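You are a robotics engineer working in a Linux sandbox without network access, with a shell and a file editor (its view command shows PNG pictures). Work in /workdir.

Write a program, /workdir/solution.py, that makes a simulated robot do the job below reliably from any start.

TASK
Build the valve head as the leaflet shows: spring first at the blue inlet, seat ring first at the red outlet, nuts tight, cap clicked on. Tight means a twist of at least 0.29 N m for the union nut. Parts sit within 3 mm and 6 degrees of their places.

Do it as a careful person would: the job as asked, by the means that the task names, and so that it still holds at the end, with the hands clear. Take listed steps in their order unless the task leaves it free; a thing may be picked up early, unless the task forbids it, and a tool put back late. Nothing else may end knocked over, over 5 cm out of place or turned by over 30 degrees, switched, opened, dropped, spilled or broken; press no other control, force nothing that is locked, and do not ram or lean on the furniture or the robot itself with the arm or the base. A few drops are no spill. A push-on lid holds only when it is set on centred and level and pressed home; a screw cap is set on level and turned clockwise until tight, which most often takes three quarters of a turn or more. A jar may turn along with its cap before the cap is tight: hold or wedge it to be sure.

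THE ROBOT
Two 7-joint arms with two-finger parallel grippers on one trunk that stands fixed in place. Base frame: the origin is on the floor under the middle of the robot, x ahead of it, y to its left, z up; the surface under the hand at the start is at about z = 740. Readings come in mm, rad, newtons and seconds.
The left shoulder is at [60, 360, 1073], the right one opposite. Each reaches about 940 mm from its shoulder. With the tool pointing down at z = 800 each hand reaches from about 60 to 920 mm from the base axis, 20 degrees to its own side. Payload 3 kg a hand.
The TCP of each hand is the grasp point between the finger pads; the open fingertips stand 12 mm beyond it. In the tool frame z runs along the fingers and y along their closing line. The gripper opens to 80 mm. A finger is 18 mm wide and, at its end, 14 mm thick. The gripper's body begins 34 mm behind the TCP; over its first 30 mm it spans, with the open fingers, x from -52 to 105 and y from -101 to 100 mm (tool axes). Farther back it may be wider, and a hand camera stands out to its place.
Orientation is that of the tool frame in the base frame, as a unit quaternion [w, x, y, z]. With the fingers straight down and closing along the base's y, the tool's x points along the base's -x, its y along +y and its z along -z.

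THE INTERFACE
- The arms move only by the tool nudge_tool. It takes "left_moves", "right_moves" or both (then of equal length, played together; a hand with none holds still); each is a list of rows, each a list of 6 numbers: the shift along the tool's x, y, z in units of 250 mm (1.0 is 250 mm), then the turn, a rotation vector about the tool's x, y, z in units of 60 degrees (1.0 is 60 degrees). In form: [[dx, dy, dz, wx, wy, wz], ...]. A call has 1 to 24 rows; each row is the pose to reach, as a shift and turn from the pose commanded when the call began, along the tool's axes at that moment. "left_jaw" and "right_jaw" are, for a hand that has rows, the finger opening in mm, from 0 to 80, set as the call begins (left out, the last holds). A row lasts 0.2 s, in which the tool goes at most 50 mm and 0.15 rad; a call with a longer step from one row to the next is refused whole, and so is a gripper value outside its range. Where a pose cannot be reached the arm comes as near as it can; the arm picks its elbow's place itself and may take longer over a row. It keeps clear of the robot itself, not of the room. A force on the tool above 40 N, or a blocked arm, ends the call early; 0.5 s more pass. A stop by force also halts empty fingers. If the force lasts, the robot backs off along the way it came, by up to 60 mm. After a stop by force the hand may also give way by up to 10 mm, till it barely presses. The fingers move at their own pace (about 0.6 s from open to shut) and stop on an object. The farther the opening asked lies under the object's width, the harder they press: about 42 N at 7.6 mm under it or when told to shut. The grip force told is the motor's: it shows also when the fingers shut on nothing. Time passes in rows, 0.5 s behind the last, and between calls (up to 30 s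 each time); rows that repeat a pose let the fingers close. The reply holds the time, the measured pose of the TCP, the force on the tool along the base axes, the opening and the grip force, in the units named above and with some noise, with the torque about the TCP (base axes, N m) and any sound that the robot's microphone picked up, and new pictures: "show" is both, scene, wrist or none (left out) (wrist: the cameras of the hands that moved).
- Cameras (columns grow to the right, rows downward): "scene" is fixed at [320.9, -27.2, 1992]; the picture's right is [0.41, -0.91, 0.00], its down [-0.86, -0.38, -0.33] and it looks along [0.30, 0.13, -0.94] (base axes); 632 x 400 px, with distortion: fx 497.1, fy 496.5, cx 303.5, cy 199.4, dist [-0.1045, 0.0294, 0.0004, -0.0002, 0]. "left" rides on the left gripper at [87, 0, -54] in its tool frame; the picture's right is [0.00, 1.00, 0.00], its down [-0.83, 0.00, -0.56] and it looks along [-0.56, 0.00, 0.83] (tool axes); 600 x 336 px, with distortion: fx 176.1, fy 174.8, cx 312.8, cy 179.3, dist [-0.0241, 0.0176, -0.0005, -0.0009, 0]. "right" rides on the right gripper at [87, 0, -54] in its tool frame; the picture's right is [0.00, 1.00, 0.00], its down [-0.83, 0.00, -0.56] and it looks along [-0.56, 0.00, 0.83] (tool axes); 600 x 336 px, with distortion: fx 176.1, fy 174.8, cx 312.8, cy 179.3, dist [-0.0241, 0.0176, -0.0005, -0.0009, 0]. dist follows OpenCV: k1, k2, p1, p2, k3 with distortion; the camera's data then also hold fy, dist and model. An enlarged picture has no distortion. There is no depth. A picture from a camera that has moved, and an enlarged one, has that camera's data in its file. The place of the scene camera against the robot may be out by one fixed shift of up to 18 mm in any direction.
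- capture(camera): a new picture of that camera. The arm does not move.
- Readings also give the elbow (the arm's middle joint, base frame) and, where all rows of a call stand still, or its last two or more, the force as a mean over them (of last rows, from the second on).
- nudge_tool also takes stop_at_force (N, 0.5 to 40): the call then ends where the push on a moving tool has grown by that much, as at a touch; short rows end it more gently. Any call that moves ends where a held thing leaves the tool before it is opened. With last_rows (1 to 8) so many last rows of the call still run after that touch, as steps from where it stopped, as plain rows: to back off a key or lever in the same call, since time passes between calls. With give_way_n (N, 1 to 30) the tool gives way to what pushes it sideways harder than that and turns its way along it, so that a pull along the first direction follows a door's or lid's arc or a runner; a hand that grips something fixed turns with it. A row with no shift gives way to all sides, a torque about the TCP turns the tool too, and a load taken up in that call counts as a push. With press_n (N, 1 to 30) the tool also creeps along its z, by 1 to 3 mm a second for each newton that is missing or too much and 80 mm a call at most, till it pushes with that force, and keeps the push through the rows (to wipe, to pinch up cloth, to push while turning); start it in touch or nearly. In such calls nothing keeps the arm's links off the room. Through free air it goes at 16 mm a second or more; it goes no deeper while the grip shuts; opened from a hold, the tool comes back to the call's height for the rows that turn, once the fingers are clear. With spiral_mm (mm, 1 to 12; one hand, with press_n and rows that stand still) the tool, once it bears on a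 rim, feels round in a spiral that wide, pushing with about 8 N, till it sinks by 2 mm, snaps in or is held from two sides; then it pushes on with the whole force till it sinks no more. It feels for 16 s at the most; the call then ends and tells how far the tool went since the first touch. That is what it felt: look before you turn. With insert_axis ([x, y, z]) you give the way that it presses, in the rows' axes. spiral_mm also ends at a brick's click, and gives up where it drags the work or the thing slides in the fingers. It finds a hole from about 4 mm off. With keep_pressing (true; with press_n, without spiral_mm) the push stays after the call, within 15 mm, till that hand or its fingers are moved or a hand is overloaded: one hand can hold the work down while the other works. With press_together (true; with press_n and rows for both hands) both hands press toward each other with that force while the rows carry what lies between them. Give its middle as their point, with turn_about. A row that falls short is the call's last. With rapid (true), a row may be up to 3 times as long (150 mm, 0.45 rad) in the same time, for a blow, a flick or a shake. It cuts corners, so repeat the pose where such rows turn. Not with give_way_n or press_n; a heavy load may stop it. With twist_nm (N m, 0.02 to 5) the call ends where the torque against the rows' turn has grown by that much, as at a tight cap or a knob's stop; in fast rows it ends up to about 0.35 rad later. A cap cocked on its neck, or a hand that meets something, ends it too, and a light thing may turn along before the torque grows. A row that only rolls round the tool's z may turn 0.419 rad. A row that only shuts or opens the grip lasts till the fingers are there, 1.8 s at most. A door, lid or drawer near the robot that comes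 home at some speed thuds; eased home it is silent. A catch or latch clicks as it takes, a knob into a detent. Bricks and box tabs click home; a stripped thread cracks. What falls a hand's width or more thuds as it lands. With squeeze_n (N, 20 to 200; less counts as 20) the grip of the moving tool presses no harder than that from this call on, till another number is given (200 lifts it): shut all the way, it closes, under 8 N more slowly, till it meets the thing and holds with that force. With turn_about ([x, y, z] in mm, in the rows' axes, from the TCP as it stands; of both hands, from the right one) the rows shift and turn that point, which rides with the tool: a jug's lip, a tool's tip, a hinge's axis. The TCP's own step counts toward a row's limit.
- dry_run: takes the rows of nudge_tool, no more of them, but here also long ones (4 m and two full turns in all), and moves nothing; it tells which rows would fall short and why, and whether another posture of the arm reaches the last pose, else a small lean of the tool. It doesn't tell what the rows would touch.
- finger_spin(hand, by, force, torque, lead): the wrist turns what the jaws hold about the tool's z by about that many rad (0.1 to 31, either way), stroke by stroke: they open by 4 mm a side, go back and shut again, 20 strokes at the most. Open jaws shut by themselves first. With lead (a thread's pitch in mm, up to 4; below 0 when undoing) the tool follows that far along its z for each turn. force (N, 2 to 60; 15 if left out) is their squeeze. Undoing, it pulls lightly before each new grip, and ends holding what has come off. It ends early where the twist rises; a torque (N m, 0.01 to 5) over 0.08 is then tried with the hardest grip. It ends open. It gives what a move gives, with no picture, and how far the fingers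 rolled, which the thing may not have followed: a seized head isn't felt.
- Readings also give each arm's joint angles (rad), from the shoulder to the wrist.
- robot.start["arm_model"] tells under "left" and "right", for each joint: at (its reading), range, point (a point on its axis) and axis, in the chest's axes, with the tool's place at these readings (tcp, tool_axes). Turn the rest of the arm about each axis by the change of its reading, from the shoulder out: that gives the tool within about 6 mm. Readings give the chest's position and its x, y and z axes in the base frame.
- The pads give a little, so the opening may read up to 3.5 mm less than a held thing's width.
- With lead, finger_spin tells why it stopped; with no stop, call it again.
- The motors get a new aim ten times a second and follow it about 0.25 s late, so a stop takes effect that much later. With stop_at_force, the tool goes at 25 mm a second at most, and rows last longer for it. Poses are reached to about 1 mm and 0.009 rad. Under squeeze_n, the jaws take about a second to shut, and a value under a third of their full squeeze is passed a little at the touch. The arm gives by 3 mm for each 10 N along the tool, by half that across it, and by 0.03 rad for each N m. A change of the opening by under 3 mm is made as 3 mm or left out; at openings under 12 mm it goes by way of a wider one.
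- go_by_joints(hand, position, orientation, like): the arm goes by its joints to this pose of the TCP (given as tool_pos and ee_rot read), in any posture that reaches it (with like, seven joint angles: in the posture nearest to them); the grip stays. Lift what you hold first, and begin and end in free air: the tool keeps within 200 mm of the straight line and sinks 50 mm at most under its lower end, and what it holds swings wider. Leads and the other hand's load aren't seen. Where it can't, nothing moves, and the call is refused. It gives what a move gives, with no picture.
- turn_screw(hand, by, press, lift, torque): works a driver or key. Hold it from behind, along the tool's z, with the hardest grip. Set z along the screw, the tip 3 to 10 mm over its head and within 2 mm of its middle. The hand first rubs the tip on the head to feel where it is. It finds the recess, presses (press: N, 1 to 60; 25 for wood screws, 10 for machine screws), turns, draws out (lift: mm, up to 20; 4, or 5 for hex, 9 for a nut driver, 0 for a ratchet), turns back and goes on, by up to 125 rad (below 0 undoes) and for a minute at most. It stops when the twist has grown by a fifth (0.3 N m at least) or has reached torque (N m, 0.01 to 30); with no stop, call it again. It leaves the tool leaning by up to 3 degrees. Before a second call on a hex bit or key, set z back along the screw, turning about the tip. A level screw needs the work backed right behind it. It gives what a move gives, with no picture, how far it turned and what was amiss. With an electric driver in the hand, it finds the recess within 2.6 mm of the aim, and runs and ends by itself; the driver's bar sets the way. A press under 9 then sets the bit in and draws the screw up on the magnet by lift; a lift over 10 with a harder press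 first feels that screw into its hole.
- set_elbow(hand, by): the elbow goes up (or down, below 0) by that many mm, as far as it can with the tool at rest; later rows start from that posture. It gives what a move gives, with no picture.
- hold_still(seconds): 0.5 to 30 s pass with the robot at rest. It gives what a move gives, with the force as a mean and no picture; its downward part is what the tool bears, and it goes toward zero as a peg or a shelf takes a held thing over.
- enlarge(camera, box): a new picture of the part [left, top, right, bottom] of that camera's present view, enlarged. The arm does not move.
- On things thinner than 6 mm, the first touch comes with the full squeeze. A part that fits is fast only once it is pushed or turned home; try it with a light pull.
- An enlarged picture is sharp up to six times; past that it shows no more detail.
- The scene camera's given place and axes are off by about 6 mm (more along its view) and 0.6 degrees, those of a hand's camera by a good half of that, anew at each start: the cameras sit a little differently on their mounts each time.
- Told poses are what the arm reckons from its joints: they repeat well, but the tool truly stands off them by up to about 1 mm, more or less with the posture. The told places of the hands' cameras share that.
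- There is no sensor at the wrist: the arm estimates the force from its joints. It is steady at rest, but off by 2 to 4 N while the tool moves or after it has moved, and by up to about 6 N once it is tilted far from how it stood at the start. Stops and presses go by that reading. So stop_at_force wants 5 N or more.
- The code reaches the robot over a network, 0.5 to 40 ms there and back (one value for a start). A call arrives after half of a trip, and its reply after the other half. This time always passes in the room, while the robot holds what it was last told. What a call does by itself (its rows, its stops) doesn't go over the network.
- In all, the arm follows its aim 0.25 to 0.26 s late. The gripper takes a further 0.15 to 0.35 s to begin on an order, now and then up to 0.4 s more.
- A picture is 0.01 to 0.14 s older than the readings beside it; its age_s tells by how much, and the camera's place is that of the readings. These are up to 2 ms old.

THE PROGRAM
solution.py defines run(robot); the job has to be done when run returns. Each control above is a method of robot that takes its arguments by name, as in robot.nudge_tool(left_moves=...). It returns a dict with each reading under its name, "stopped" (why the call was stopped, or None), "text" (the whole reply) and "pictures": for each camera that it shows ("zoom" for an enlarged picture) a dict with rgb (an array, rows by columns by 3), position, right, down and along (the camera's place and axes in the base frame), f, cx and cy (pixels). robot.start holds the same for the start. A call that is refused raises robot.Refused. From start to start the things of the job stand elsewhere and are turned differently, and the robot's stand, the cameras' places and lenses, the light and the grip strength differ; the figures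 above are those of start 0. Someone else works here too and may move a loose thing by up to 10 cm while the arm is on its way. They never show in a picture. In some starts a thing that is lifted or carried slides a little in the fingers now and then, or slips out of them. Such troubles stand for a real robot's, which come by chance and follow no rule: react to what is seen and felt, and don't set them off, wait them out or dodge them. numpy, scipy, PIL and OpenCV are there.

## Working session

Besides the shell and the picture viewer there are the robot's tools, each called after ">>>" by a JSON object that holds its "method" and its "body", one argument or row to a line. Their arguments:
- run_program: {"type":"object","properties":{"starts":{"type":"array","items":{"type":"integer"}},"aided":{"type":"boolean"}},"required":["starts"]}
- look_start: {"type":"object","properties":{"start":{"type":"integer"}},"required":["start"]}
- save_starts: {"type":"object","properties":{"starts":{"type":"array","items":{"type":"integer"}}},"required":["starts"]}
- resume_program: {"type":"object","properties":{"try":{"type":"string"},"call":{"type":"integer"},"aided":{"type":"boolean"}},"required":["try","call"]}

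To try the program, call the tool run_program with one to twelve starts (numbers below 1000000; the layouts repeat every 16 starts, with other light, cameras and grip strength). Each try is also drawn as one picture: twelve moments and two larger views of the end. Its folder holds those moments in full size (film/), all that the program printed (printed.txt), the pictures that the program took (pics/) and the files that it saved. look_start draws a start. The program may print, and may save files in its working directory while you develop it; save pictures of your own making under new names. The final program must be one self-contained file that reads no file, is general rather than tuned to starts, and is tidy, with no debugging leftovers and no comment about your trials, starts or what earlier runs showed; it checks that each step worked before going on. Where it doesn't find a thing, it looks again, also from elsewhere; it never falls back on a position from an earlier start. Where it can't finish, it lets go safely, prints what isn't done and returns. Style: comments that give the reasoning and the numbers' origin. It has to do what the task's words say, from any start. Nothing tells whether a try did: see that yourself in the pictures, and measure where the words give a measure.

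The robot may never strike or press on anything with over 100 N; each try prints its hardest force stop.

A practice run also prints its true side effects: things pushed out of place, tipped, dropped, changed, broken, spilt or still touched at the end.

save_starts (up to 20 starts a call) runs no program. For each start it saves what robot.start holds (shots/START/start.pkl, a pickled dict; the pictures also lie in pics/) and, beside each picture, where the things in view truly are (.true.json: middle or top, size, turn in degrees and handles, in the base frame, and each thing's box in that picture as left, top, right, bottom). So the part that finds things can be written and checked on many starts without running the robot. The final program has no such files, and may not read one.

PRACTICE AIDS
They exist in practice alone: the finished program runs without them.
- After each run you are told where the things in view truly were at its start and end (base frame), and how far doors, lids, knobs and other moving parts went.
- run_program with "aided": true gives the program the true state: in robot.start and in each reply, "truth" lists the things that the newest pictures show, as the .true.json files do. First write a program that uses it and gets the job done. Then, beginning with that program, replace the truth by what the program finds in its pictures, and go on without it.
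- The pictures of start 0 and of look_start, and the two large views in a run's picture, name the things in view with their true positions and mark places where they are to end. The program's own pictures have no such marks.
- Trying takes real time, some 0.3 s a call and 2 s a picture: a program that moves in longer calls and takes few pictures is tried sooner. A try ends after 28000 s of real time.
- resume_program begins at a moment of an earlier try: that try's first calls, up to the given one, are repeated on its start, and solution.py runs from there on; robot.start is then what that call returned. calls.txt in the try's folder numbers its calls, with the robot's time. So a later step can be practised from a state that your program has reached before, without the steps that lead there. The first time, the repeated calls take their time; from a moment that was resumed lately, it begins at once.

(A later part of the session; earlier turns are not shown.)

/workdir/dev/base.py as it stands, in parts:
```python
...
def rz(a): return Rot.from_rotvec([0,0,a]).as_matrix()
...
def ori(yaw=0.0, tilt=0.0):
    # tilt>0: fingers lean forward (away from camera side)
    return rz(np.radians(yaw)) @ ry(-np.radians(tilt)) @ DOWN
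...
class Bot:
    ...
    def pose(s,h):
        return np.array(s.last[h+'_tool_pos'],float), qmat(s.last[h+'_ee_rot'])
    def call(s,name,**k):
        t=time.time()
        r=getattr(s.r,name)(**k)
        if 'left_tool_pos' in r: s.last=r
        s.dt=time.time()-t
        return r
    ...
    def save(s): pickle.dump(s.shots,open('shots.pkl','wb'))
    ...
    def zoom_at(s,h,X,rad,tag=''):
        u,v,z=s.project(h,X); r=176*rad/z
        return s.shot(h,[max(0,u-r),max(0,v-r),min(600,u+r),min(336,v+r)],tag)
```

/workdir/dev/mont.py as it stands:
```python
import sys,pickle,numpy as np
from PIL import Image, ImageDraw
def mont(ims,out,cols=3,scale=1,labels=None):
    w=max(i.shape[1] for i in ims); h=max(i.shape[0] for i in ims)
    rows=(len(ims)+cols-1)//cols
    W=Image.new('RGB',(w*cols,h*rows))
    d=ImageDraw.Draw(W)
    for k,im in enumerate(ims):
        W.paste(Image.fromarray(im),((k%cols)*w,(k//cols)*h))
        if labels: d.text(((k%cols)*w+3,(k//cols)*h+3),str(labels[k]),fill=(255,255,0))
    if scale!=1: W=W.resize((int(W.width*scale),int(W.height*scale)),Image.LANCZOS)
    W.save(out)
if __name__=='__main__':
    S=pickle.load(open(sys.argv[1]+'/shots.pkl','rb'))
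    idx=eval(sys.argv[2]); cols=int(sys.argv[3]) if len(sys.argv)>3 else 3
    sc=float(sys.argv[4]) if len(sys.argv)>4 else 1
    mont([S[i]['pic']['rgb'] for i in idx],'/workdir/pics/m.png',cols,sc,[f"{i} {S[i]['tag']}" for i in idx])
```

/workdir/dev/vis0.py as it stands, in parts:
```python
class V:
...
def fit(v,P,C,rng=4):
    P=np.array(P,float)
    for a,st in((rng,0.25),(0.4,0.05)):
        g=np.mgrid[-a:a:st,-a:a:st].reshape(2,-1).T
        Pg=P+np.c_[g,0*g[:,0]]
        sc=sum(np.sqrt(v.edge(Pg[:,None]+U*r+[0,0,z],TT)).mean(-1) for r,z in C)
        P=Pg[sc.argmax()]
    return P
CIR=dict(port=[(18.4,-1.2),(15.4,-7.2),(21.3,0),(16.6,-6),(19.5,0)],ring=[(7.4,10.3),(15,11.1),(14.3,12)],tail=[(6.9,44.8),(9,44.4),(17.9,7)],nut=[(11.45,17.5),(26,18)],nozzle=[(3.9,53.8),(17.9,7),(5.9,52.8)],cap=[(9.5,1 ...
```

>>> {"method": "run_program", "body": {
  "starts": [2],
  "aided": true
}}

```text
start 2: the program ran to its end; ended at 287 s after 214 calls; force stops 0; side effects: none; picture: runs/010_start2/film.png
truly, at the start (base frame, mm): valve head body middle [574.0, 56.0, 773.0], turned -116.0 degrees; valve spring middle [434.0, 72.0, 750.0], turned 17.0 degrees; valve ball middle [601.0, 333.0, 751.0], turned 6.0 degrees; seat ring middle [611.0, 210.0, 746.0], turned -80.0 degrees; red gasket middle [735.0, 116.0, 756.0], turned -76.0 degrees; seat ring middle [670.0, 285.0, 746.0], turned -76.0 degrees; valve ball middle [766.0, 287.0, 751.0], turned -7.0 degrees; valve spring middle [508.0, 204.0, 750.0], turned -90.0 degrees; red gasket middle [736.0, 23.0, 756.0], turned -98.0 degrees; barbed hose tail middle [707.0, 208.0, 762.0], turned -104.0 degrees; filling nozzle middle [803.0, 399.0, 767.0], turned -13.0 degrees; union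 nut middle [450.0, 289.0, 749.0], turned 91.0 degrees; union nut middle [548.0, 428.0, 749.0], turned -156.0 degrees; nozzle cap middle [725.0, 355.0, 750.0], turned -86.0 degrees; coil nut middle [567.0, -207.0, 746.0], turned -90.0 degrees; coil nut middle [642.0, -207.0, 746.0], turned -90.0 degrees
truly, at the end (base frame, mm): valve head body middle [574.0, 56.0, 773.0], turned -116.0 degrees; valve spring middle [434.0, 72.0, 750.0], turned 17.0 degrees; valve ball middle [601.0, 333.0, 751.0], turned 6.0 degrees; seat ring middle [611.0, 210.0, 746.0], turned -80.0 degrees; red gasket middle [735.0, 114.0, 756.0], turned -56.0 degrees; seat ring middle [670.0, 285.0, 746.0], turned -76.0 degrees; valve spring middle [508.0, 204.0, 750.0], turned -90.0 degrees; red gasket middle [736.0, 23.0, 756.0], turned -98.0 degrees; barbed hose tail middle [707.0, 208.0, 762.0], turned -104.0 degrees; filling nozzle middle [803.0, 399.0, 767.0], turned -13.0 degrees; union nut middle [450.0, 289.0, 749.0], turned 91.0 degrees; union nut middle [548.0, 428.0, 749.0], turned -156.0 degrees; nozzle cap middle [725.0, 355.0, 750.0], turned -86.0 degrees; valve head leaflet middle [938.0, 130.0, 873.0], turned -90.0 degrees; coil nut middle [717.0, -207.0, 746.0], turned -90.0 degrees; coil nut middle [642.0, -207.0, 746.0], turned -90.0 degrees
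.7, 0.2, 0.6] stop None
move left t=238.7 real 0.9 err [ 0.1 -0.2 -0.4] ang [ 0.   -0.16  0.16] gap 33.3 gf 0.7 F [0.2, -0.6, 0.3] stop None
shot 17 out -5 34 real 0.3 {'f': 533.7, 'cx': 300.2, 'cy': -43.4} (332, 600, 3)
## out -5 -4.6 jaw 34 [735.1 114.2 754. ] [(33.3, 1.1), (2.4, 2.0, 33.3, 0.7), (-1.9, 0.0, 33.3, 0.1), (-2.1, 0.0, 33.3, 0.1), (-2.1, 0.0, 33.3, 0.2)]
move left t=255.9 real 0.4 err [ 0.  -0.2  7.1] ang [ 0.   -0.16  0.16] gap 33.3 gf 0.0 F [0.2, -0.1, 0.4] stop stopped in row 3 (left hand): the force on the tool changed by as much as was asked; the commanded pose now lies on the row's line, as far along as the tool got
move left t=257.8 real 0.4 err [0.1 0.  0. ] ang [0. 0. 0.] gap 44.2 gf 0.0 F [0.3, -0.3, 0.4] stop None
move left t=259.1 real 0.3 err [0.6 0.6 0.2] ang [-0.32  0.16 -0.16] gap 44.2 gf 0.1 F [0.8, -0.6, -0.3] stop None
shot 18 look real 0.4 {'f': 735.7, 'cx': 303.2, 'cy': 43.4} (332, 600, 3)
move left t=260.0 real 0.2 err [-0.65  0.5  -0.6 ] ang [ 0.24 -0.24 -0.08] gap 44.2 gf 0.1 F [0.5, -1.0, -0.9] stop None
move left t=260.7 real 0.2 err [-0.05 -0.6  -0.5 ] ang [-0.08  0.57 -0.16] gap 44.2 gf 0.1 F [1.4, -0.5, 0.2] stop None
move left t=261.4 real 0.2 err [0.65 0.1  1.  ] ang [ 0.24 -0.24  0.32] gap 44.2 gf 0.0 F [1.2, -0.1, -0.4] stop None
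move left t=262.1 real 0.2 err [-0.55  0.5  -0.3 ] ang [-0.32 -0.   -0.16] gap 44.2 gf 0.0 F [0.7, 0.2, 0.5] stop None
move left t=262.8 real 0.2 err [-0.05 -0.8  -0.5 ] ang [ 0.24 -0.24 -0.08] gap 44.2 gf 0.0 F [1.3, 0.3, -0.1] stop None
move left t=263.5 real 0.2 err [0.35 0.1  1.  ] ang [-0.32 -0.   -0.08] gap 44.2 gf 0.1 F [1.5, 0.5, -0.7] stop None
move left t=266.4 real 1.0 err [ 0.6  0.2 -0.5] ang [ 0.08 -0.08  0.  ] gap 23.7 gf 4.5 F [4.3, -0.3, -0.8] stop None
move left t=267.6 real 0.5 err [-0.95  0.4  -0.5 ] ang [-0.08  0.4   0.4 ] gap 23.4 gf 2.4 F [1.0, 0.6, -0.8] stop None
shot 19 out -5 24 real 0.3 {'f': 534.3, 'cx': 295.8, 'cy': -47.3} (332, 600, 3)
## out -5 -4.5 jaw 24 [735.8 113.7 754. ] [(23.7, 4.5), (3.5, 3.0, 23.4, 2.4), (3.4, 3.0, 23.4, 3.8), (3.4, 3.0, 23.4, 3.4), (3.4, 3.0, 23.4, 3.8)]
move left t=285.1 real 0.6 err [-0.15 -0.2   2.6 ] ang [ 0.24  0.08 -0.08] gap 23.4 gf 3.7 F [0.8, 0.2, 0.3] stop stopped in row 4 (left hand): the force on the tool changed by as much as was asked; the commanded pose now lies on the row's line, as far along as the tool got
move left t=287.0 real 0.5 err [0.  0.  0.1] ang [0. 0. 0.] gap 44.2 gf 0.0 F [0.9, 0.0, -0.6] stop None
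```

```bash
cd /workdir; d=$(ls -d runs/*/ | tail -1); grep -E "^##|stop [^N]" $d/printed.txt | cut -c1-220;  python3 dev/mont.py $d "[1,3,5,7,11,13,15,17,19]" 3 0.7
```

```text
## wall 0.3 0.5 jaw 8 [735.8 115.8 754. ] [(9.0, 13.5), (2.1, 0.0, 9.0, 13.3), (2.1, 0.0, 9.0, 13.1), (2.0, 0.0, 9.0, 12.6), (2.0, 0.0, 9.0, 13.2)]
## wall 0.3 0.7 jaw 4 [736.  115.4 754. ] [(8.6, 19.5), (1.9, 1.0, 8.6, 19.4), (1.9, 0.0, 8.6, 19.1), (1.9, 0.0, 8.6, 19.2), (1.9, 0.0, 8.6, 18.7)]
## wall 0.3 0.8 jaw 0 [735.3 115.2 754. ] [(8.6, 25.4), (2.5, 2.0, 8.6, 26.4), (2.7, 2.0, 8.3, 26.1), (2.7, 2.0, 8.3, 25.6), (2.7, 2.0, 8.3, 25.2)]
## out 0.3 0.1 jaw 35 [734.3 115.5 754. ] [(34.6, 0.0), (-7.6, 0.0, 34.6, 0.0), (-7.3, 0.0, 34.6, 0.1), (-7.4, 0.0, 34.6, 0.0), (-7.4, 0.0, 34.6, 0.0)]
## out 0.3 0.1 jaw 34.3 [734.6 116.4 754. ] [(34.6, 1.2), (-7.1, 0.0, 34.2, 0.0), (-7.1, 0.0, 34.2, 0.1), (-7.1, 0.0, 34.2, 0.1), (-7.1, 0.0, 34.2, 0.1)]
## out 0.3 1.0 jaw 27 [735.4 115.4 754. ] [(26.2, 1.9), (0.9, 1.0, 26.2, 2.0), (1.1, 1.0, 26.2, 2.4), (1.0, 1.0, 26.2, 2.1), (1.0, 1.0, 26.2, 2.0)]
## out 0.3 1.0 jaw 22 [735.6 114.6 754. ] [(21.4, 4.9), (1.9, 0.0, 21.4, 4.9), (1.1, 0.0, 21.4, 5.7), (1.1, 0.0, 21.4, 5.5), (1.1, 0.0, 21.4, 5.3)]
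## out -5 -4.5 jaw 35 [735.  114.4 754. ] [(35.2, 0.7), (7.6, 1.0, 35.2, 1.0), (7.7, 1.0, 35.2, 0.9), (7.6, 1.0, 35.2, 0.2), (7.6, 1.0, 35.2, 0.6)]
## out -5 -4.6 jaw 34 [735.1 114.2 754. ] [(33.3, 1.1), (2.4, 2.0, 33.3, 0.7), (-1.9, 0.0, 33.3, 0.1), (-2.1, 0.0, 33.3, 0.1), (-2.1, 0.0, 33.3, 0.2)]
move left t=255.9 real 0.4 err [ 0.  -0.2  7.1] ang [ 0.   -0.16  0.16] gap 33.3 gf 0.0 F [0.2, -0.1, 0.4] stop stopped in row 3 (left hand): the force on the tool changed by as much as was asked; the commanded pose now 
## out -5 -4.5 jaw 24 [735.8 113.7 754. ] [(23.7, 4.5), (3.5, 3.0, 23.4, 2.4), (3.4, 3.0, 23.4, 3.8), (3.4, 3.0, 23.4, 3.4), (3.4, 3.0, 23.4, 3.8)]
move left t=285.1 real 0.6 err [-0.15 -0.2   2.6 ] ang [ 0.24  0.08 -0.08] gap 23.4 gf 3.7 F [0.8, 0.2, 0.3] stop stopped in row 4 (left hand): the force on the tool changed by as much as was asked; the commanded pose no
```

View /workdir/pics/m.png

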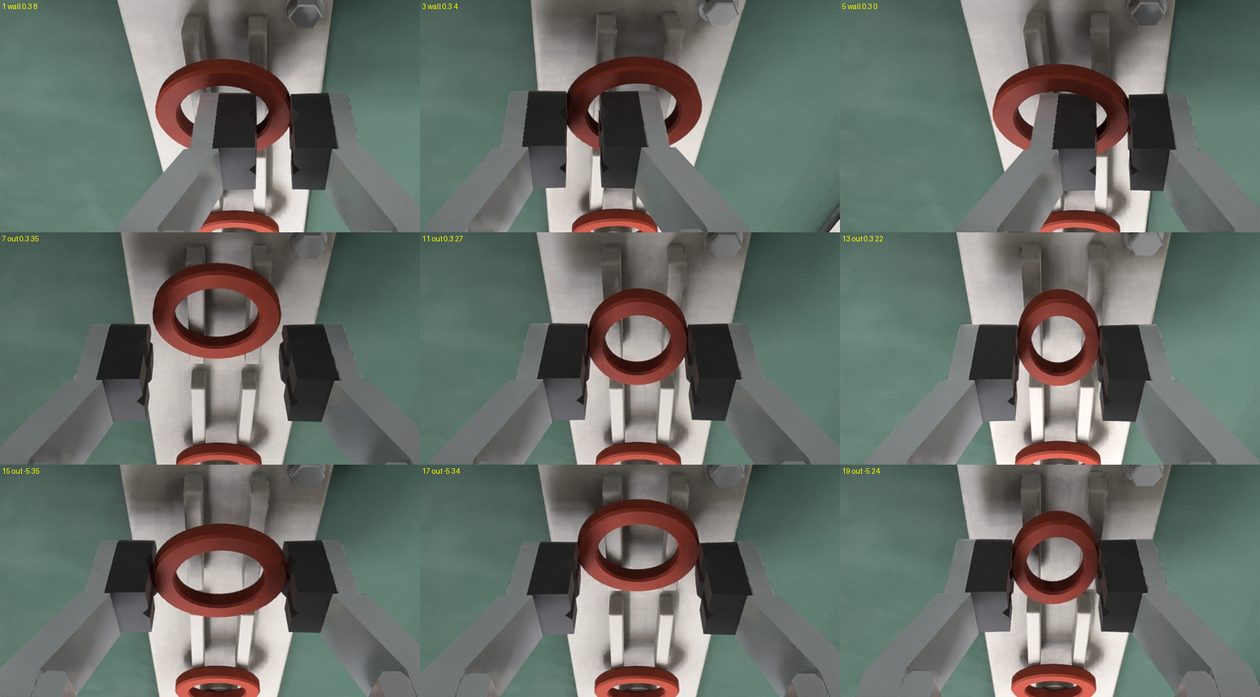

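```bash
cd /workdir/dev; cat > base2.py <<'EOF'
class Arm:
    def __init__(s,b,h):
        s.b=b; s.h=h; s.cp,s.cR=b.pose(h)
    @property
    def p(s): return s.b.pose(s.h)[0]
    @property
    def R(s): return s.b.pose(s.h)[1]
    def rd(s,k): return s.b.last[s.h+'_'+k]
    def rows(s,poses,jaw=None,free=True,quiet=False,**k):
        rows=[[float(v) for v in np.r_[s.cR.T@(p-s.cp)/250,Rot.from_matrix(s.cR.T@R).as_rotvec()/(np.pi/3)]] for p,R in poses]
        a={s.h+'_moves':rows}
        if jaw is not None: a[s.h+'_jaw']=jaw
        r=s.b.call('nudge_tool',**a,**k)
        p,R=poses[-1]
        if r['stopped'] or 'press_n' in k: s.cp,s.cR=s.p,s.R
        else:
            s.cp,s.cR=p.copy(),R.copy()
            if free:
                s.cp=p+0.3*(s.p-p); s.cR=Rot.from_rotvec(0.3*Rot.from_matrix(s.R@R.T).as_rotvec()).as_matrix()@R
        extra=[l for l in r['text'].split('\n') if not l.startswith(('left','right','chest','clock'))]
        print(f"mv t={r['clock']:.1f} e {np.round(s.p-p,1)} a {np.degrees(Rot.from_matrix(s.R@R.T).as_rotvec()).round(1)} z {s.p[2]} gap {s.rd('finger_gap')} {s.rd('grip_force')} F {s.rd('ft_force')} T {s.rd('torque')} {extra}")
        return r
    def go(s,p=None,R=None,step=40,astep=0.14,hold=0,**k):
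        p=s.cp if p is None else np.array(p,float); R=s.cR if R is None else R
        while True:
            p0,R0=s.cp,s.cR
            w=Rot.from_matrix(R0.T@R).as_rotvec()
            n=int(max(1,np.ceil(np.linalg.norm(p-p0)/step),np.ceil(np.linalg.norm(w)/astep)))
            poses=[(p0+(p-p0)*i/n,R0@Rot.from_rotvec(w*i/n).as_matrix()) for i in range(1,n+1)]+[(p,R)]*hold
            r=s.rows(poses[:24],**k)
            if len(poses)<=24 or r['stopped']: return r
    def settle(s,p,R,tol=0.4,ztol=0.6,n=8):
        for i in range(n):
            e=p-s.p
            if np.linalg.norm(e[:2])<tol and abs(e[2])<ztol: break
            s.go(p,R)
    def travel(s,p,R,z=870,jaw=None):
        if s.p[2]<z-2: s.go([s.cp[0],s.cp[1],z])
        s.go([p[0],p[1],z],R,jaw=jaw)
        if abs(p[2]-z)>1: s.go(p,R)
EOF
cat > e8.py <<'EOF'
CAL=np.array([-2.6,0.51,-2.79,-0.08,0.24,-0.23])
def run(robot):
    b=Bot(robot); h='left'; a=Arm(b,h)
    def truth(n):
        r=b.call('capture',camera='left'); return [t for t in r['truth'] if t['name']==n]
    def report(tag):
        r=b.call('capture',camera='left')
        print('##',tag,[(t['name'].split()[-1],*map(int,t['centre']),t['tilt']) for t in r['truth'] if np.hypot(*(t['centre'][:2]-ports[c][:2]))<30 or 'body' in t['name']])
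    Arm(b,'right').go([450,-400,1050])
    ports={'red':np.array([547.9,16.6,806]),'blue':np.array([587.95,99.45,806])}
    R=ori(-26)
    def locate_port(c):
        a.travel(ports[c]+[20,-7,75],R,z=890)
        v=V(b.zoom_at(h,ports[c],32,'port '+c),CAL)
        ports[c]=fit(v,ports[c],CIR['port'][::2],3); print('port',c,ports[c].round(2))
    jobs=[('valve spring',(508,204),'blue',None,21,30,11,-9.5,0),
          ('seat ring',(611,210),'red','ring',12,30,8,-7.8,-90),
          ('valve ball',(601,333),'blue',None,22,22,7,-6,0),
          ('valve ball',(766,287),'red',None,22,22,7,-6,0),
          ('seat ring',(670,285),'blue','ring',12,30,8,-7.8,0),
          ('valve spring',(480,90),'red',None,21,30,11,-9.5,-26),
          ('red gasket',(735,116),'blue','gasket',4,36,0.7,-0.3,0),
          ('red gasket',(736,23),'red','gasket',4,36,0.7,-0.3,0),
          ('barbed hose tail',(707,208),'blue','tail',45,20,22,-3.5,0),
          ('filling nozzle',(803,399),'red','nozzle',54,19,14,-3.5,0)]
    for name,xy,c,mod,H,D,tip,low,yaw in jobs:
        op=15 if mod=='gasket' else min(80,D+24)
        a.travel([xy[0]-10,xy[1],890],ori(0),z=890,jaw=op)
        t=min(truth(name),key=lambda t:np.hypot(t['centre'][0]-xy[0],t['centre'][1]-xy[1]))
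        P=np.r_[t['centre'][:2],t['centre'][2]-H/2 if mod=='gasket' else 740]
        Rg=ori(yaw)
        a.travel(P+[0,0,H+45],Rg,z=890)
        v=V(b.zoom_at(h,P+[0,0,H/2],32,name),CAL)
        if mod: P=fit(v,P,CIR[mod],2)
        print('====',name,t['centre'],P.round(2))
        G=P+[0,0,tip+12]
        if mod=='gasket': G=G+Rg[:,1]*14.5
        a.go(G+[0,0,8],Rg); a.go(G,Rg,stop_at_force=8); a.settle(G,Rg,0.6,0.4)
        a.go(jaw=0,hold=7,squeeze_n=20,free=False)
        off=Rg.T@(P-a.p); off[1]=0 if mod!='gasket' else -(18-a.rd('finger_gap')/2-0.3)
        a.go([a.cp[0],a.cp[1],900])
        v=V(b.zoom_at(h,a.p+Rg@off+[0,0,H/2],32,'held'),CAL)
        if mod:
            X=fit(v,a.p+a.R@off,CIR[mod],2); o2=a.R.T@(X-a.p); print('inhand',off.round(2),o2.round(2))
            if mod=='gasket': off[1]=o2[1]
        locate_port(c)
        Q=ports[c]-R@off
        a.go(Q+[0,0,4],R); a.settle(Q+[0,0,4],R)
        b.zoom_at(h,ports[c]+[0,0,8],36,'above')
        a.go(Q+[0,0,low],R,step=2,stop_at_force=6,free=False)
        if mod=='gasket': a.settle(Q+[0,0,low],R)
        b.zoom_at(h,ports[c],36,'in')
        r=a.go(jaw=14 if mod=='gasket' else D+8,hold=4,free=False)
        a.go([a.cp[0],a.cp[1],895]); a.go(ports[c]+[60,-22,90],R)
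        b.zoom_at(h,ports[c],32,'after'); report(name)
        b.save()
EOF
cat base.py base2.py vis0.py e8.py > ../solution.py
```

```text
(no output)
```

>>> {"method": "run_program", "body": {
  "starts": [2],
  "aided": true
}}

```text
start 2: the program ran to its end; ended at 218 s after 257 calls; force stops 0; side effects: none; picture: runs/011_start2/film.png
truly, at the start (base frame, mm): valve head body middle [574.0, 56.0, 773.0], turned -116.0 degrees; valve spring middle [434.0, 72.0, 750.0], turned 17.0 degrees; valve ball middle [601.0, 333.0, 751.0], turned 6.0 degrees; seat ring middle [611.0, 210.0, 746.0], turned -80.0 degrees; red gasket middle [735.0, 116.0, 756.0], turned -76.0 degrees; seat ring middle [670.0, 285.0, 746.0], turned -76.0 degrees; valve ball middle [766.0, 287.0, 751.0], turned -7.0 degrees; valve spring middle [508.0, 204.0, 750.0], turned -90.0 degrees; red gasket middle [736.0, 23.0, 756.0], turned -98.0 degrees; barbed hose tail middle [707.0, 208.0, 762.0], turned -104.0 degrees; filling nozzle middle [803.0, 399.0, 767.0], turned -13.0 degrees; union nut middle [450.0, 289.0, 749.0], turned 91.0 degrees; union nut middle [548.0, 428.0, 749.0], turned -156.0 degrees; nozzle cap middle [725.0, 355.0, 750.0], turned -86.0 degrees; coil nut middle [567.0, -207.0, 746.0], turned -90.0 degrees; coil nut middle [642.0, -207.0, 746.0], turned -90.0 degrees
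truly, at the end (base frame, mm): valve head body middle [574.0, 56.0, 773.0], turned -116.0 degrees; red gasket middle [588.0, 100.0, 802.0], turned -94.0 degrees; red gasket middle [547.0, 18.0, 802.0], turned -123.0 degrees; barbed hose tail middle [588.0, 100.0, 827.0], turned -130.0 degrees; filling nozzle middle [548.0, 17.0, 831.0], turned -40.0 degrees; union nut middle [450.0, 289.0, 749.0], turned 91.0 degrees; union nut middle [548.0, 428.0, 749.0], turned -156.0 degrees; nozzle cap middle [725.0, 355.0, 750.0], turned -86.0 degrees; coil nut middle [642.0, -207.0, 746.0], turned -90.0 degrees; coil nut middle [567.0, -207.0, 746.0], turned -90.0 degrees; coil nut middle [717.0, -207.0, 746.0], turned -90.0 degrees; yellow valve middle [692.0, -287.0, 773.0], turned -90.0 degrees; valve head leaflet middle [938.0, 130.0, 873.0], turned -90.0 degrees; black gasket middle [782.0, -312.0, 756.0], turned -90.0 degrees; blue valve middle [692.0, -367.0, 773.0], turned -90.0 degrees; black gasket middle [782.0, -372.0, 756.0], turned -90.0 degrees
07, 0.02] []
mv t=199.6 e [0.  0.4 0.5] a [-0.1 -0.2  0.1] z 766.5 gap 42.9 0.0 F [-0.2, 0.1, 0.7] T [0.04, -0.07, 0.05] []
mv t=200.3 e [-0.1  0.3  0.2] a [-0.1 -0.1  0.1] z 766.2 gap 42.9 0.0 F [-0.1, 0.2, 0.6] T [0.04, -0.06, 0.05] []
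mv t=203.6 e [-0.   0.3  0.1] a [-0.1 -0.1  0.1] z 766.2 gap 18.2 17.7 F [-0.3, 0.0, 0.6] T [0.04, -0.07, 0.06] []
mv t=205.1 e [-0.  -0.3  0.1] a [-0.1 -0.1  0.1] z 900.1 gap 18.2 18.2 F [-0.4, -0.2, -0.6] T [0.2, -0.11, -0.1] []
shot 55 held real 1.1 {'f': 473.0, 'cx': 299.4, 'cy': -51.1} (332, 600, 3)
inhand [-0.05  0.   26.2 ] [ 0.35 -0.2  26.2 ]
mv t=208.0 e [1.2 0.4 0.3] a [ 0.1 -0.1  0.3] z 890.3 gap 18.2 17.9 F [0.5, 0.7, -0.4] T [0.08, 0.0, 0.01] []
mv t=208.7 e [-0.2 -0.3 -0.3] a [-0.  -0.1 -0.2] z 880.7 gap 18.2 17.8 F [0.9, 0.0, 0.8] T [0.11, 0.05, 0.08] []
shot 56 port red real 0.6 {'f': 736.8, 'cx': 311.1, 'cy': 256.7} (332, 600, 3)
port red [547.95  16.9  806.  ]
mv t=209.6 e [-0.2 -0.5  0.5] a [-0.1 -0.2 -0.2] z 836.7 gap 18.2 17.9 F [0.1, -0.8, -0.1] T [0.31, 0.0, 0.1] []
mv t=210.3 e [-0.1 -0.4  0. ] a [-0.  -0.1 -0.2] z 836.2 gap 18.2 18.2 F [-0.4, -0.9, 0.0] T [0.35, -0.07, 0.11] []
mv t=211.1 e [-0.2 -0.3 -0.8] a [-0.1  0.2  0.1] z 835.4 gap 18.2 17.9 F [0.0, -0.8, 0.0] T [0.31, 0.04, 0.09] []
mv t=211.8 e [0.4 0.6 0.1] a [-0.1  0.2  0.1] z 836.3 gap 18.2 17.9 F [-0.1, -0.8, 0.3] T [0.28, 0.0, 0.03] []
mv t=212.5 e [-0.  -0.3 -0.1] a [-0.1  0.2  0.1] z 836.1 gap 18.2 17.3 F [-0.4, -0.6, 0.5] T [0.28, 0.07, 0.02] []
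shot 57 above real 0.6 {'f': 508.2, 'cx': 298.1, 'cy': 31.3} (332, 600, 3)
mv t=213.9 e [-0.2 -0.2  2.3] a [-0.1  0.2  0.1] z 831.0 gap 18.2 18.0 F [0.1, -0.9, 1.5] T [0.29, -0.02, 0.04] ["stopped in row 4 (left hand): the force on the tool changed by as much as was asked; the commanded pose now lies on the row's line, as far along as the tool got"]
shot 58 in real 0.6 {'f': 519.1, 'cx': 298.1, 'cy': 38.0} (332, 600, 3)
mv t=215.6 e [0. 0. 0.] a [0. 0. 0.] z 831.0 gap 27.2 0.1 F [0.0, -0.7, 1.5] T [0.27, 0.0, 0.03] []
mv t=216.7 e [0.2 0.4 0. ] a [0. 0. 0.] z 895.0 gap 27.2 0.1 F [1.1, 0.8, 0.5] T [0.09, -0.03, 0.0] []
mv t=217.6 e [ 0.8 -0.1  0.6] a [ 0.4 -0.1  0.1] z 896.6 gap 27.2 0.0 F [-0.9, -0.7, -0.7] T [0.16, 0.01, -0.08] []
shot 59 after real 0.6 {'f': 676.4, 'cx': 337.4, 'cy': 485.5} (332, 600, 3)
## filling nozzle [('body', 574, 56, 773, 0), ('spring', 547, 17, 789, 2), ('ring', 547, 18, 760, 0), ('ball', 547, 18, 773, 2), ('gasket', 547, 18, 802, 0), ('nozzle', 548, 17, 831, 0)]
```

```bash
cd /workdir; d=$(ls -d runs/*/ | tail -1); echo $d; grep -E "^##|^inhand|^port|\['" $d/printed.txt | cut -c1-230; tail -1 $d/calls.txt; python3 dev/mont.py $d "[38,40,41,44,46,47,52,53,59]" 3 0.8
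```

```text
runs/011_start2/
port blue [587.85  99.7  806.  ]
## valve spring [('body', 574, 56, 773, 0), ('spring', 588, 100, 764, 0)]
inhand [ 0.1  0.  20.1] [ 0.6   0.15 20.1 ]
port red [547.85  16.65 806.  ]
## seat ring [('body', 574, 56, 773, 0), ('ring', 548, 18, 760, 0)]
port blue [588.    99.55 806.  ]
## valve ball [('body', 574, 56, 773, 0), ('ball', 588, 100, 781, 56), ('spring', 588, 100, 764, 0)]
port red [548.05  16.75 806.  ]
## valve ball [('body', 574, 56, 773, 0), ('ring', 547, 18, 760, 0), ('ball', 547, 18, 773, 2)]
inhand [-0.05  0.   20.1 ] [ 0.1 -0.1 20.1]
port blue [588.2  99.6 806. ]
## seat ring [('body', 574, 56, 773, 0), ('ball', 588, 100, 781, 56), ('ring', 587, 100, 793, 4), ('spring', 588, 100, 764, 0)]
port red [547.85  16.75 806.  ]
## valve spring [('body', 574, 56, 773, 0), ('spring', 547, 17, 789, 2), ('ring', 547, 18, 760, 0), ('ball', 547, 18, 773, 2)]
inhand [  0.7 -13.4  12.1] [  0.05 -13.45  12.1 ]
port blue [588.    99.65 806.  ]
## red gasket [('body', 574, 56, 773, 0), ('ball', 588, 100, 781, 56), ('gasket', 588, 100, 802, 0), ('ring', 587, 100, 793, 4), ('spring', 588, 100, 764, 0)]
inhand [ -0.05 -13.4   12.5 ] [ -2.05 -13.4   12.5 ]
port red [547.85  16.55 806.  ]
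## red gasket [('body', 574, 56, 773, 0), ('spring', 547, 17, 789, 2), ('ring', 547, 18, 760, 0), ('ball', 547, 18, 773, 2), ('gasket', 547, 18, 802, 0)]
inhand [ 0.65  0.   33.5 ] [ 0.85 -0.4  33.5 ]
port blue [587.95  99.85 806.  ]
## barbed hose tail [('body', 574, 56, 773, 0), ('ball', 588, 100, 781, 56), ('gasket', 588, 100, 802, 0), ('ring', 587, 100, 793, 4), ('spring', 588, 100, 764, 0), ('tail', 588, 100, 827, 0)]
inhand [-0.05  0.   26.2 ] [ 0.35 -0.2  26.2 ]
port red [547.95  16.9  806.  ]
## filling nozzle [('body', 574, 56, 773, 0), ('spring', 547, 17, 789, 2), ('ring', 547, 18, 760, 0), ('ball', 547, 18, 773, 2), ('gasket', 547, 18, 802, 0), ('nozzle', 548, 17, 831, 0)]
257 217.6 s capture
```

View /workdir/pics/m.png

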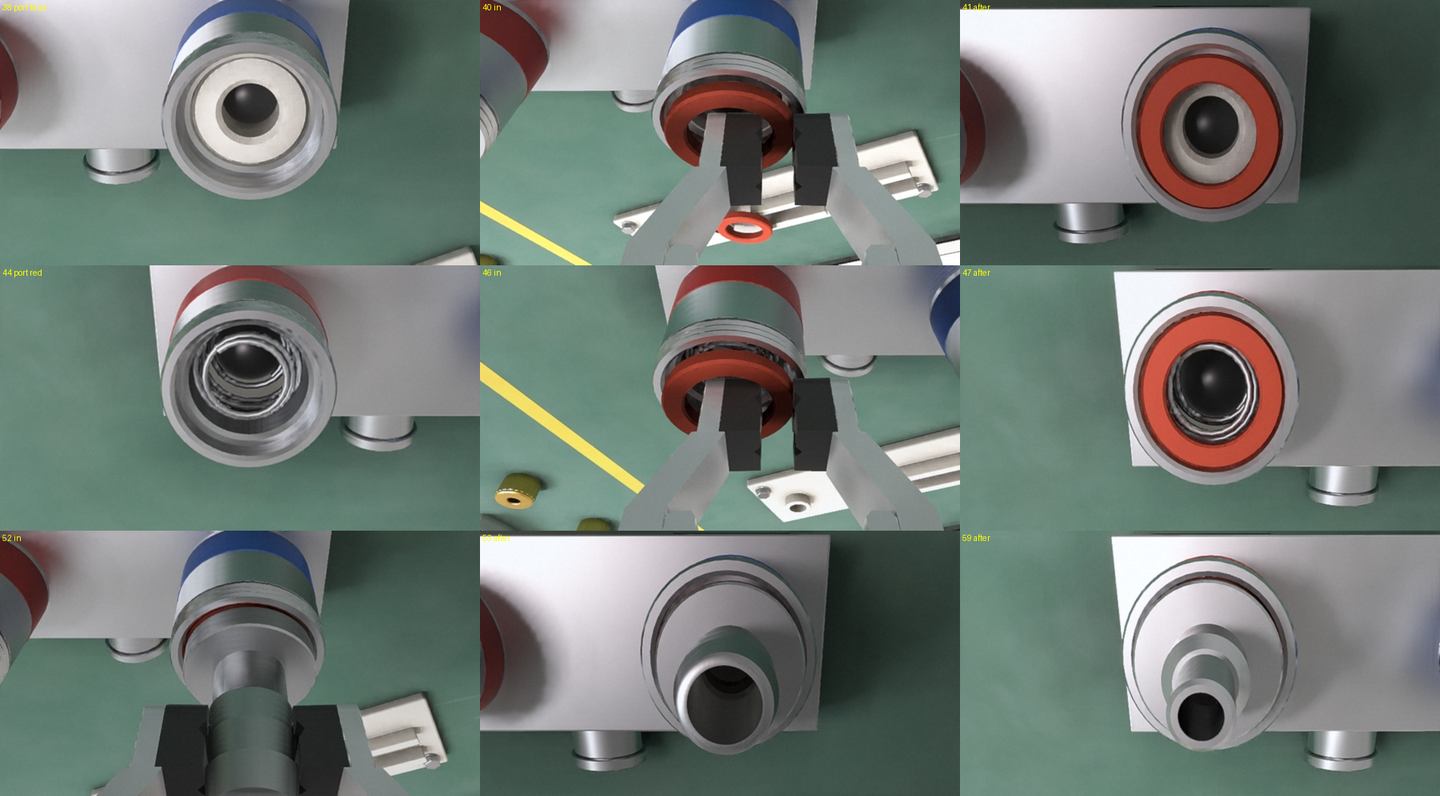

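```bash
cd /workdir/dev; cat > e9.py <<'EOF'
CAL=np.array([-2.6,0.51,-2.79,-0.08,0.24,-0.23])
def run(robot):
    b=Bot(robot); b.call('hold_still',seconds=0.5); h='left'; a=Arm(b,h)
    def truth(n):
        r=b.call('capture',camera='left'); return [t for t in r['truth'] if t['name']==n]
    def report(tag):
        r=b.call('capture',camera='left')
        print('##',tag,[(t['name'].split()[-1],*map(int,t['centre']),t['tilt'],t['yaw']) for t in r['truth'] if (np.hypot(*(t['centre'][:2]-ports[c][:2]))<30 and t['centre'][2]>800) or 'body' in t['name']])
    ports={'red':np.array([547.9,16.6,806]),'blue':np.array([587.95,99.65,806])}
    R=ori(-26)
    for c,xy in (('blue',(451.1,288.7)),('red',(548,428))):
        P=np.r_[xy,740]; Rg=ori(0)
        a.travel(P+[0,0,70],Rg,z=920,jaw=74)
        P=fit(V(b.zoom_at(h,P+[0,0,9],36,'nut'),CAL),P,CIR['nut'],2)
        G=P+[0,0,12+13.5]
        a.go(G+[0,0,8],Rg); a.go(G,Rg,stop_at_force=8); a.settle(G,Rg,0.6,0.4)
        a.go(jaw=0,hold=7,squeeze_n=30,free=False)
        off=Rg.T@(P-a.p); off[1]=0
        a.go([a.cp[0],a.cp[1],900])
        v=V(b.zoom_at(h,a.p+Rg@off+[0,0,9],36,'held'),CAL)
        X=fit(v,a.p+a.R@off,CIR['nut'],2); print('inhand',off.round(2),(a.R.T@(X-a.p)).round(2))
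        Q=ports[c]-R@off
        a.travel(Q+[0,0,48],R,z=900); a.settle(Q+[0,0,48],R)
        b.zoom_at(h,ports[c]+[0,0,50],40,'above')
        a.go(Q+[0,0,4],R,step=6,stop_at_force=6,free=False); a.settle(Q+[0,0,4],R)
        b.zoom_at(h,ports[c]+[0,0,8],40,'low')
        a.go(Q+[0,0,-12],R,step=1.5,stop_at_force=6,free=False)
        print('nut bottom',(a.p+a.R@off)[2]-806)
        b.zoom_at(h,ports[c],40,'on'); report('on')
        if c=='blue':
            for k in range(8):
                r=b.call('finger_spin',hand=h,by=3.0,force=20,torque=0.45,lead=2.0)
                print('SPIN',r['clock'],b.dt,a.p,a.rd('joint angles')[6],a.rd('finger_gap'),a.rd('torque'),[l for l in r['text'].split('\n') if not l.startswith(('left_','right','chest','clock'))],[k for k in r if not k.startswith(('left','right'))])
                report('spun')
                if 'tight' in r['text'] or 'twist' in r['text']: break
            a.cp,a.cR=a.p,a.R
        else:
            for k in range(10):
                a.go(jaw=0,hold=5,squeeze_n=40,free=False)
                for j in range(3):
                    r=a.go(R=a.cR@rz(np.radians(30)),astep=0.1,press_n=8,twist_nm=0.3); 
                    if r['stopped']: break
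                report('own')
                a.go(jaw=64,hold=3,free=False)
                if r['stopped']: break
                a.go(R=R)
        b.zoom_at(h,ports[c],40,'done')
        a.go([a.cp[0],a.cp[1],900],jaw=70)
        a.go(ports[c]+[0,0,90],R)
        b.zoom_at(h,ports[c]+[0,0,10],45,'after'); report('after')
        b.save()
EOF
cat base.py base2.py vis0.py e9.py > ../solution.py
```

```text
(no output)
```

>>> {"method": "resume_program", "body": {
  "try": "runs/011_start2",
  "call": 257,
  "aided": true
}}

```text
start 2: the program ran to its end; ended at 541 s after 138 calls; force stops 0; side effects: none; picture: runs/012_start2/film.png
truly, at the start (base frame, mm): valve head body middle [574.0, 56.0, 773.0], turned -116.0 degrees; valve spring middle [434.0, 72.0, 750.0], turned 17.0 degrees; valve ball middle [601.0, 333.0, 751.0], turned 6.0 degrees; seat ring middle [611.0, 210.0, 746.0], turned -80.0 degrees; red gasket middle [735.0, 116.0, 756.0], turned -76.0 degrees; seat ring middle [670.0, 285.0, 746.0], turned -76.0 degrees; valve ball middle [766.0, 287.0, 751.0], turned -7.0 degrees; valve spring middle [508.0, 204.0, 750.0], turned -90.0 degrees; red gasket middle [736.0, 23.0, 756.0], turned -98.0 degrees; barbed hose tail middle [707.0, 208.0, 762.0], turned -104.0 degrees; filling nozzle middle [803.0, 399.0, 767.0], turned -13.0 degrees; union nut middle [450.0, 289.0, 749.0], turned 91.0 degrees; union nut middle [548.0, 428.0, 749.0], turned -156.0 degrees; nozzle cap middle [725.0, 355.0, 750.0], turned -86.0 degrees; coil nut middle [567.0, -207.0, 746.0], turned -90.0 degrees; coil nut middle [642.0, -207.0, 746.0], turned -90.0 degrees
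truly, at the end (base frame, mm): valve head body middle [576.0, 55.0, 773.0], turned -117.0 degrees; barbed hose tail middle [592.0, 99.0, 827.0], turned -132.0 degrees; filling nozzle middle [548.0, 18.0, 831.0], turned -47.0 degrees; union nut middle [591.0, 99.0, 807.0], turned 48.0 degrees; union nut middle [549.0, 18.0, 809.0], turned 94.0 degrees; nozzle cap middle [725.0, 355.0, 750.0], turned -86.0 degrees; coil nut middle [567.0, -207.0, 746.0], turned -90.0 degrees; coil nut middle [642.0, -207.0, 746.0], turned -90.0 degrees; coil nut middle [717.0, -207.0, 746.0], turned -90.0 degrees; yellow valve middle [692.0, -287.0, 773.0], turned -90.0 degrees; blue valve middle [692.0, -367.0, 773.0], turned -90.0 degrees; valve head leaflet middle [938.0, 130.0, 873.0], turned -90.0 degrees; black gasket middle [782.0, -312.0, 756.0], turned -90.0 degrees; black gasket middle [782.0, -372.0, 756.0], turned -90.0 degrees; black gasket middle [782.0, -432.0, 756.0], turned -90.0 degrees
76, 55, 773, 0, -118.0), ('gasket', 548, 18, 802, 0, -129.0), ('nozzle', 548, 18, 831, 0, -47.0), ('nut', 548, 18, 810, 0, -91.0)]
mv t=511.4 e [-0.1  0.   0. ] a [0. 0. 0.] z 823.8 gap 64.6 0.1 F [1.0, 0.0, 1.1] T [0.2, 0.1, 0.01] []
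mv t=514.5 e [-0.6 -1.3  0.1] a [-0.1  0.1 -0. ] z 823.9 gap 64.6 0.2 F [-0.8, -2.4, 4.2] T [0.26, -0.21, 0.11] []
mv t=516.6 e [0.9 0.4 0.4] a [-0.   0.2 -0.1] z 824.2 gap 53.4 36.5 F [-0.4, 3.0, 7.0] T [0.07, -0.22, 0.02] []
mv t=518.4 e [0.8 0.2 0.2] a [ 0.1  0.2 -0. ] z 824.0 gap 53.4 37.2 F [0.8, 2.7, 7.9] T [0.13, -0.01, 0.07] []
mv t=520.1 e [-0.2  0.  -0.1] a [-0.  -0.1  0.2] z 823.9 gap 53.4 37.0 F [0.1, 3.6, 8.3] T [0.18, 0.17, 0.04] []
mv t=521.8 e [-0.2  0.  -0.2] a [-0.  -0.2  0. ] z 823.7 gap 53.4 37.2 F [0.0, 3.1, 5.7] T [0.13, -0.01, 0.04] []
## own [('body', 576, 55, 773, 0, -117.0), ('gasket', 549, 18, 802, 0, -128.0), ('nozzle', 548, 18, 831, 0, -46.0), ('nut', 548, 17, 809, 0, 179.0)]
mv t=524.0 e [0.  0.  0.1] a [0. 0. 0.] z 823.8 gap 64.3 0.1 F [-1.0, 1.1, -0.4] T [0.11, -0.08, -0.03] []
mv t=527.0 e [-0.1 -1.3  0.1] a [-0.1  0.2 -0.1] z 823.8 gap 64.3 0.1 F [-0.9, -1.0, 7.4] T [0.05, -0.1, -0.1] []
mv t=529.1 e [0.9 1.1 0.3] a [ 0.2  0.1 -0.1] z 824.0 gap 53.4 36.7 F [1.6, 4.4, 7.7] T [0.28, -0.18, 0.05] []
mv t=530.9 e [0.8 1.  0.2] a [-0.  -0.2 -0.2] z 823.9 gap 53.4 37.1 F [0.5, 1.0, 8.3] T [0.39, 0.05, -0.06] []
mv t=532.6 e [-0.2 -0.1 -0.2] a [0.1 0.1 0.3] z 823.7 gap 53.4 37.3 F [0.2, 3.7, 9.3] T [0.0, 0.1, -0.01] []
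mv t=535.2 e [-0.1  0.   0. ] a [-0.3  0.2  4.3] z 823.7 gap 53.4 37.0 F [0.4, -0.4, 0.3] T [0.11, 0.07, -0.05] ['stopped in row 6 (left hand): the torque grew by the amount asked; the commanded pose is now the measured one']
## own [('body', 576, 55, 773, 0, -117.0), ('gasket', 549, 18, 802, 0, -128.0), ('nozzle', 548, 18, 831, 0, -47.0), ('nut', 549, 18, 809, 0, 94.0)]
mv t=536.8 e [0.  0.  0.1] a [0. 0. 0.] z 823.8 gap 64.3 0.1 F [0.7, 0.2, -0.4] T [0.09, -0.01, 0.01] []
shot 12 done real 0.4 {'f': 443.9, 'cx': 301.9, 'cy': 32.1} (332, 600, 3)
mv t=538.2 e [-0.1 -0.5 -0.4] a [0. 0. 0.] z 899.6 gap 70.4 0.1 F [-1.2, 0.6, -1.9] T [0.1, 0.03, -0.07] []
mv t=541.0 e [ 0.1 -1.2  0.4] a [0.5 0.  0.1] z 896.4 gap 70.4 0.1 F [0.5, 1.2, -0.3] T [0.01, -0.01, -0.06] []
shot 13 after real 0.5 {'f': 583.7, 'cx': 298.2, 'cy': 179.1} (332, 600, 3)
## after [('body', 576, 55, 773, 0, -117.0), ('gasket', 549, 18, 802, 0, -128.0), ('nozzle', 548, 18, 831, 0, -47.0), ('nut', 549, 18, 809, 0, 94.0)]
```

```bash
cd /workdir; d=$(ls -d runs/*/ | tail -1); echo $d; grep -E "^##|^inhand|^nut|^SPIN|\['|\[\"" $d/printed.txt | cut -c1-420 | head -40; tail -1 $d/calls.txt; python3 dev/mont.py $d "[1,2,4,5,6,9,11,12,13]" 3 0.8
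```

```text
runs/012_start2/
inhand [ 0.35  0.   25.5 ] [ 0.3  -0.15 25.5 ]
mv t=246.6 e [ 0.   0.3 10.1] a [-0.1  0.1 -0.1] z 829.6 gap 53.8 29.4 F [0.2, 0.3, 1.1] T [0.15, -0.01, -0.03] ["stopped in row 7 (left hand): the force on the tool changed by as much as was asked; the commanded pose now lies on the row's line, as far along as the tool got"]
nut bottom -1.8993742460645535
## on [('body', 574, 56, 773, 0, -116.0), ('gasket', 588, 100, 802, 0, -94.0), ('tail', 588, 100, 827, 0, -130.0), ('nut', 588, 100, 813, 0, 65.0)]
SPIN 254.6 10.65118145942688 [587.3 100.3 828.7] -2.548 68.8 [0.04, 0.0, -0.03] ['fingers rolled: 3.002', 'strokes: 2'] ['stopped', 'text', 'clock', 'chest position', 'chest axes', 'fingers rolled', 'strokes', 'truth', 'pictures']
## spun [('body', 574, 56, 773, 0, -116.0), ('gasket', 588, 100, 802, 0, -94.0), ('tail', 588, 100, 827, 0, -130.0), ('nut', 588, 100, 812, 0, -107.0)]
SPIN 278.5 17.709415912628174 [588.   99.9 827.8] -2.433 68.8 [0.18, 0.05, -0.04] ['fingers rolled: 3.002', 'strokes: 3'] ['stopped', 'text', 'clock', 'chest position', 'chest axes', 'fingers rolled', 'strokes', 'truth', 'pictures']
## spun [('body', 574, 56, 773, 0, -116.0), ('gasket', 588, 100, 802, 0, -94.0), ('tail', 588, 100, 827, 0, -130.0), ('nut', 588, 100, 812, 0, 81.0)]
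SPIN 295.0 11.616848707199097 [588.   99.1 827. ] -3.252 68.5 [0.12, 0.1, -0.06] ['fingers rolled: 3.002', 'strokes: 2'] ['stopped', 'text', 'clock', 'chest position', 'chest axes', 'fingers rolled', 'strokes', 'truth', 'pictures']
## spun [('body', 574, 56, 773, 0, -116.0), ('gasket', 588, 100, 802, 0, -94.0), ('tail', 589, 100, 827, 0, -131.0), ('nut', 588, 100, 811, 0, -91.0)]
SPIN 319.2 17.937325954437256 [588.   99.6 826.5] -3.128 68.2 [0.2, 0.06, -0.14] ['fingers rolled: 3.002', 'strokes: 3'] ['stopped', 'text', 'clock', 'chest position', 'chest axes', 'fingers rolled', 'strokes', 'truth', 'pictures']
## spun [('body', 574, 56, 773, 0, -116.0), ('gasket', 588, 100, 802, 0, -94.0), ('tail', 589, 100, 827, 0, -131.0), ('nut', 588, 100, 810, 0, 98.0)]
SPIN 344.1 24.438487768173218 [588.2 100.  826.1] -3.009 67.5 [0.03, 0.07, 0.07] ['fingers rolled: 3.002', 'strokes: 3'] ['stopped', 'text', 'clock', 'chest position', 'chest axes', 'fingers rolled', 'strokes', 'truth', 'pictures']
## spun [('body', 574, 56, 773, 0, -116.0), ('gasket', 588, 100, 802, 0, -94.0), ('tail', 589, 100, 827, 0, -131.0), ('nut', 588, 100, 809, 0, -73.0)]
SPIN 368.7 25.07924795150757 [588.3  99.8 825.7] -2.894 67.2 [0.16, -0.05, -0.09] ['fingers rolled: 3.002', 'strokes: 3'] ['stopped', 'text', 'clock', 'chest position', 'chest axes', 'fingers rolled', 'strokes', 'truth', 'pictures']
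## spun [('body', 574, 56, 773, 0, -116.0), ('gasket', 589, 100, 802, 0, -94.0), ('tail', 589, 100, 827, 0, -131.0), ('nut', 588, 100, 808, 0, 115.0)]
SPIN 399.1 26.610311269760132 [588.1  99.8 826.7] -2.11 67.5 [0.17, 0.08, 0.07] ['fingers rolled: 2.077', 'strokes: 3', 'stopped: the twist at the wrist rose to the torque asked for'] ['stopped', 'text', 'clock', 'chest position', 'chest axes', 'fingers rolled', 'strokes', 'truth', 'pictures']
## spun [('body', 576, 57, 773, 0, -118.0), ('gasket', 593, 101, 802, 0, -97.0), ('tail', 593, 101, 827, 0, -133.0), ('nut', 592, 101, 807, 0, 47.0)]
## after [('body', 576, 57, 773, 0, -118.0), ('gasket', 593, 101, 802, 0, -97.0), ('tail', 593, 101, 827, 0, -133.0), ('nut', 592, 101, 807, 0, 47.0)]
inhand [-0.15  0.   25.3 ] [-0.35 -0.35 25.3 ]
mv t=423.5 e [0.3 0.5 5. ] a [-0.  -0.1 -0.1] z 840.3 gap 53.4 30.1 F [0.3, -0.5, -0.3] T [0.28, 0.15, -0.03] ["stopped in row 8 (left hand): the force on the tool changed by as much as was asked; the commanded pose now lies on the row's line, as far along as the tool got"]
mv t=426.6 e [-0.2  0.2 11.5] a [ 0.1 -0.1  0.3] z 830.8 gap 53.4 29.8 F [3.2, 0.9, -0.1] T [0.16, 0.19, -0.08] ["stopped in row 6 (left hand): the force on the tool changed by as much as was asked; the commanded pose now lies on the row's line, as far along as the tool got"]
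nut bottom -0.4996728708855471
## on [('body', 576, 57, 773, 0, -118.0), ('gasket', 549, 21, 802, 0, -125.0), ('nozzle', 548, 19, 831, 0, -42.0), ('nut', 548, 17, 815, 2, 178.0)]
## own [('body', 576, 56, 773, 0, -118.0), ('gasket', 548, 19, 802, 0, -125.0), ('nozzle', 548, 18, 831, 0, -42.0), ('nut', 548, 18, 813, 0, 87.0)]
## own [('body', 575, 55, 773, 0, -118.0), ('gasket', 548, 18, 802, 0, -125.0), ('nozzle', 548, 17, 831, 0, -42.0), ('nut', 548, 18, 812, 0, -2.0)]
## own [('body', 575, 55, 773, 0, -118.0), ('gasket', 548, 18, 802, 0, -127.0), ('nozzle', 548, 17, 831, 0, -45.0), ('nut', 548, 17, 812, 0, -92.0)]
## own [('body', 576, 55, 773, 0, -118.0), ('gasket', 548, 18, 802, 0, -129.0), ('nozzle', 547, 17, 831, 0, -47.0), ('nut', 548, 18, 811, 0, 178.0)]
## own [('body', 576, 55, 773, 0, -118.0), ('gasket', 548, 18, 802, 0, -130.0), ('nozzle', 547, 17, 831, 0, -49.0), ('nut', 548, 18, 811, 0, 88.0)]
## own [('body', 576, 55, 773, 0, -118.0), ('gasket', 548, 18, 802, 0, -131.0), ('nozzle', 548, 17, 831, 0, -49.0), ('nut', 548, 18, 810, 0, -1.0)]
## own [('body', 576, 55, 773, 0, -118.0), ('gasket', 548, 18, 802, 0, -129.0), ('nozzle', 548, 18, 831, 0, -47.0), ('nut', 548, 18, 810, 0, -91.0)]
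## own [('body', 576, 55, 773, 0, -117.0), ('gasket', 549, 18, 802, 0, -128.0), ('nozzle', 548, 18, 831, 0, -46.0), ('nut', 548, 17, 809, 0, 179.0)]
mv t=535.2 e [-0.1  0.   0. ] a [-0.3  0.2  4.3] z 823.7 gap 53.4 37.0 F [0.4, -0.4, 0.3] T [0.11, 0.07, -0.05] ['stopped in row 6 (left hand): the torque grew by the amount asked; the commanded pose is now the measured one']
## own [('body', 576, 55, 773, 0, -117.0), ('gasket', 549, 18, 802, 0, -128.0), ('nozzle', 548, 18, 831, 0, -47.0), ('nut', 549, 18, 809, 0, 94.0)]
## after [('body', 576, 55, 773, 0, -117.0), ('gasket', 549, 18, 802, 0, -128.0), ('nozzle', 548, 18, 831, 0, -47.0), ('nut', 549, 18, 809, 0, 94.0)]
395 541.0 s capture
```

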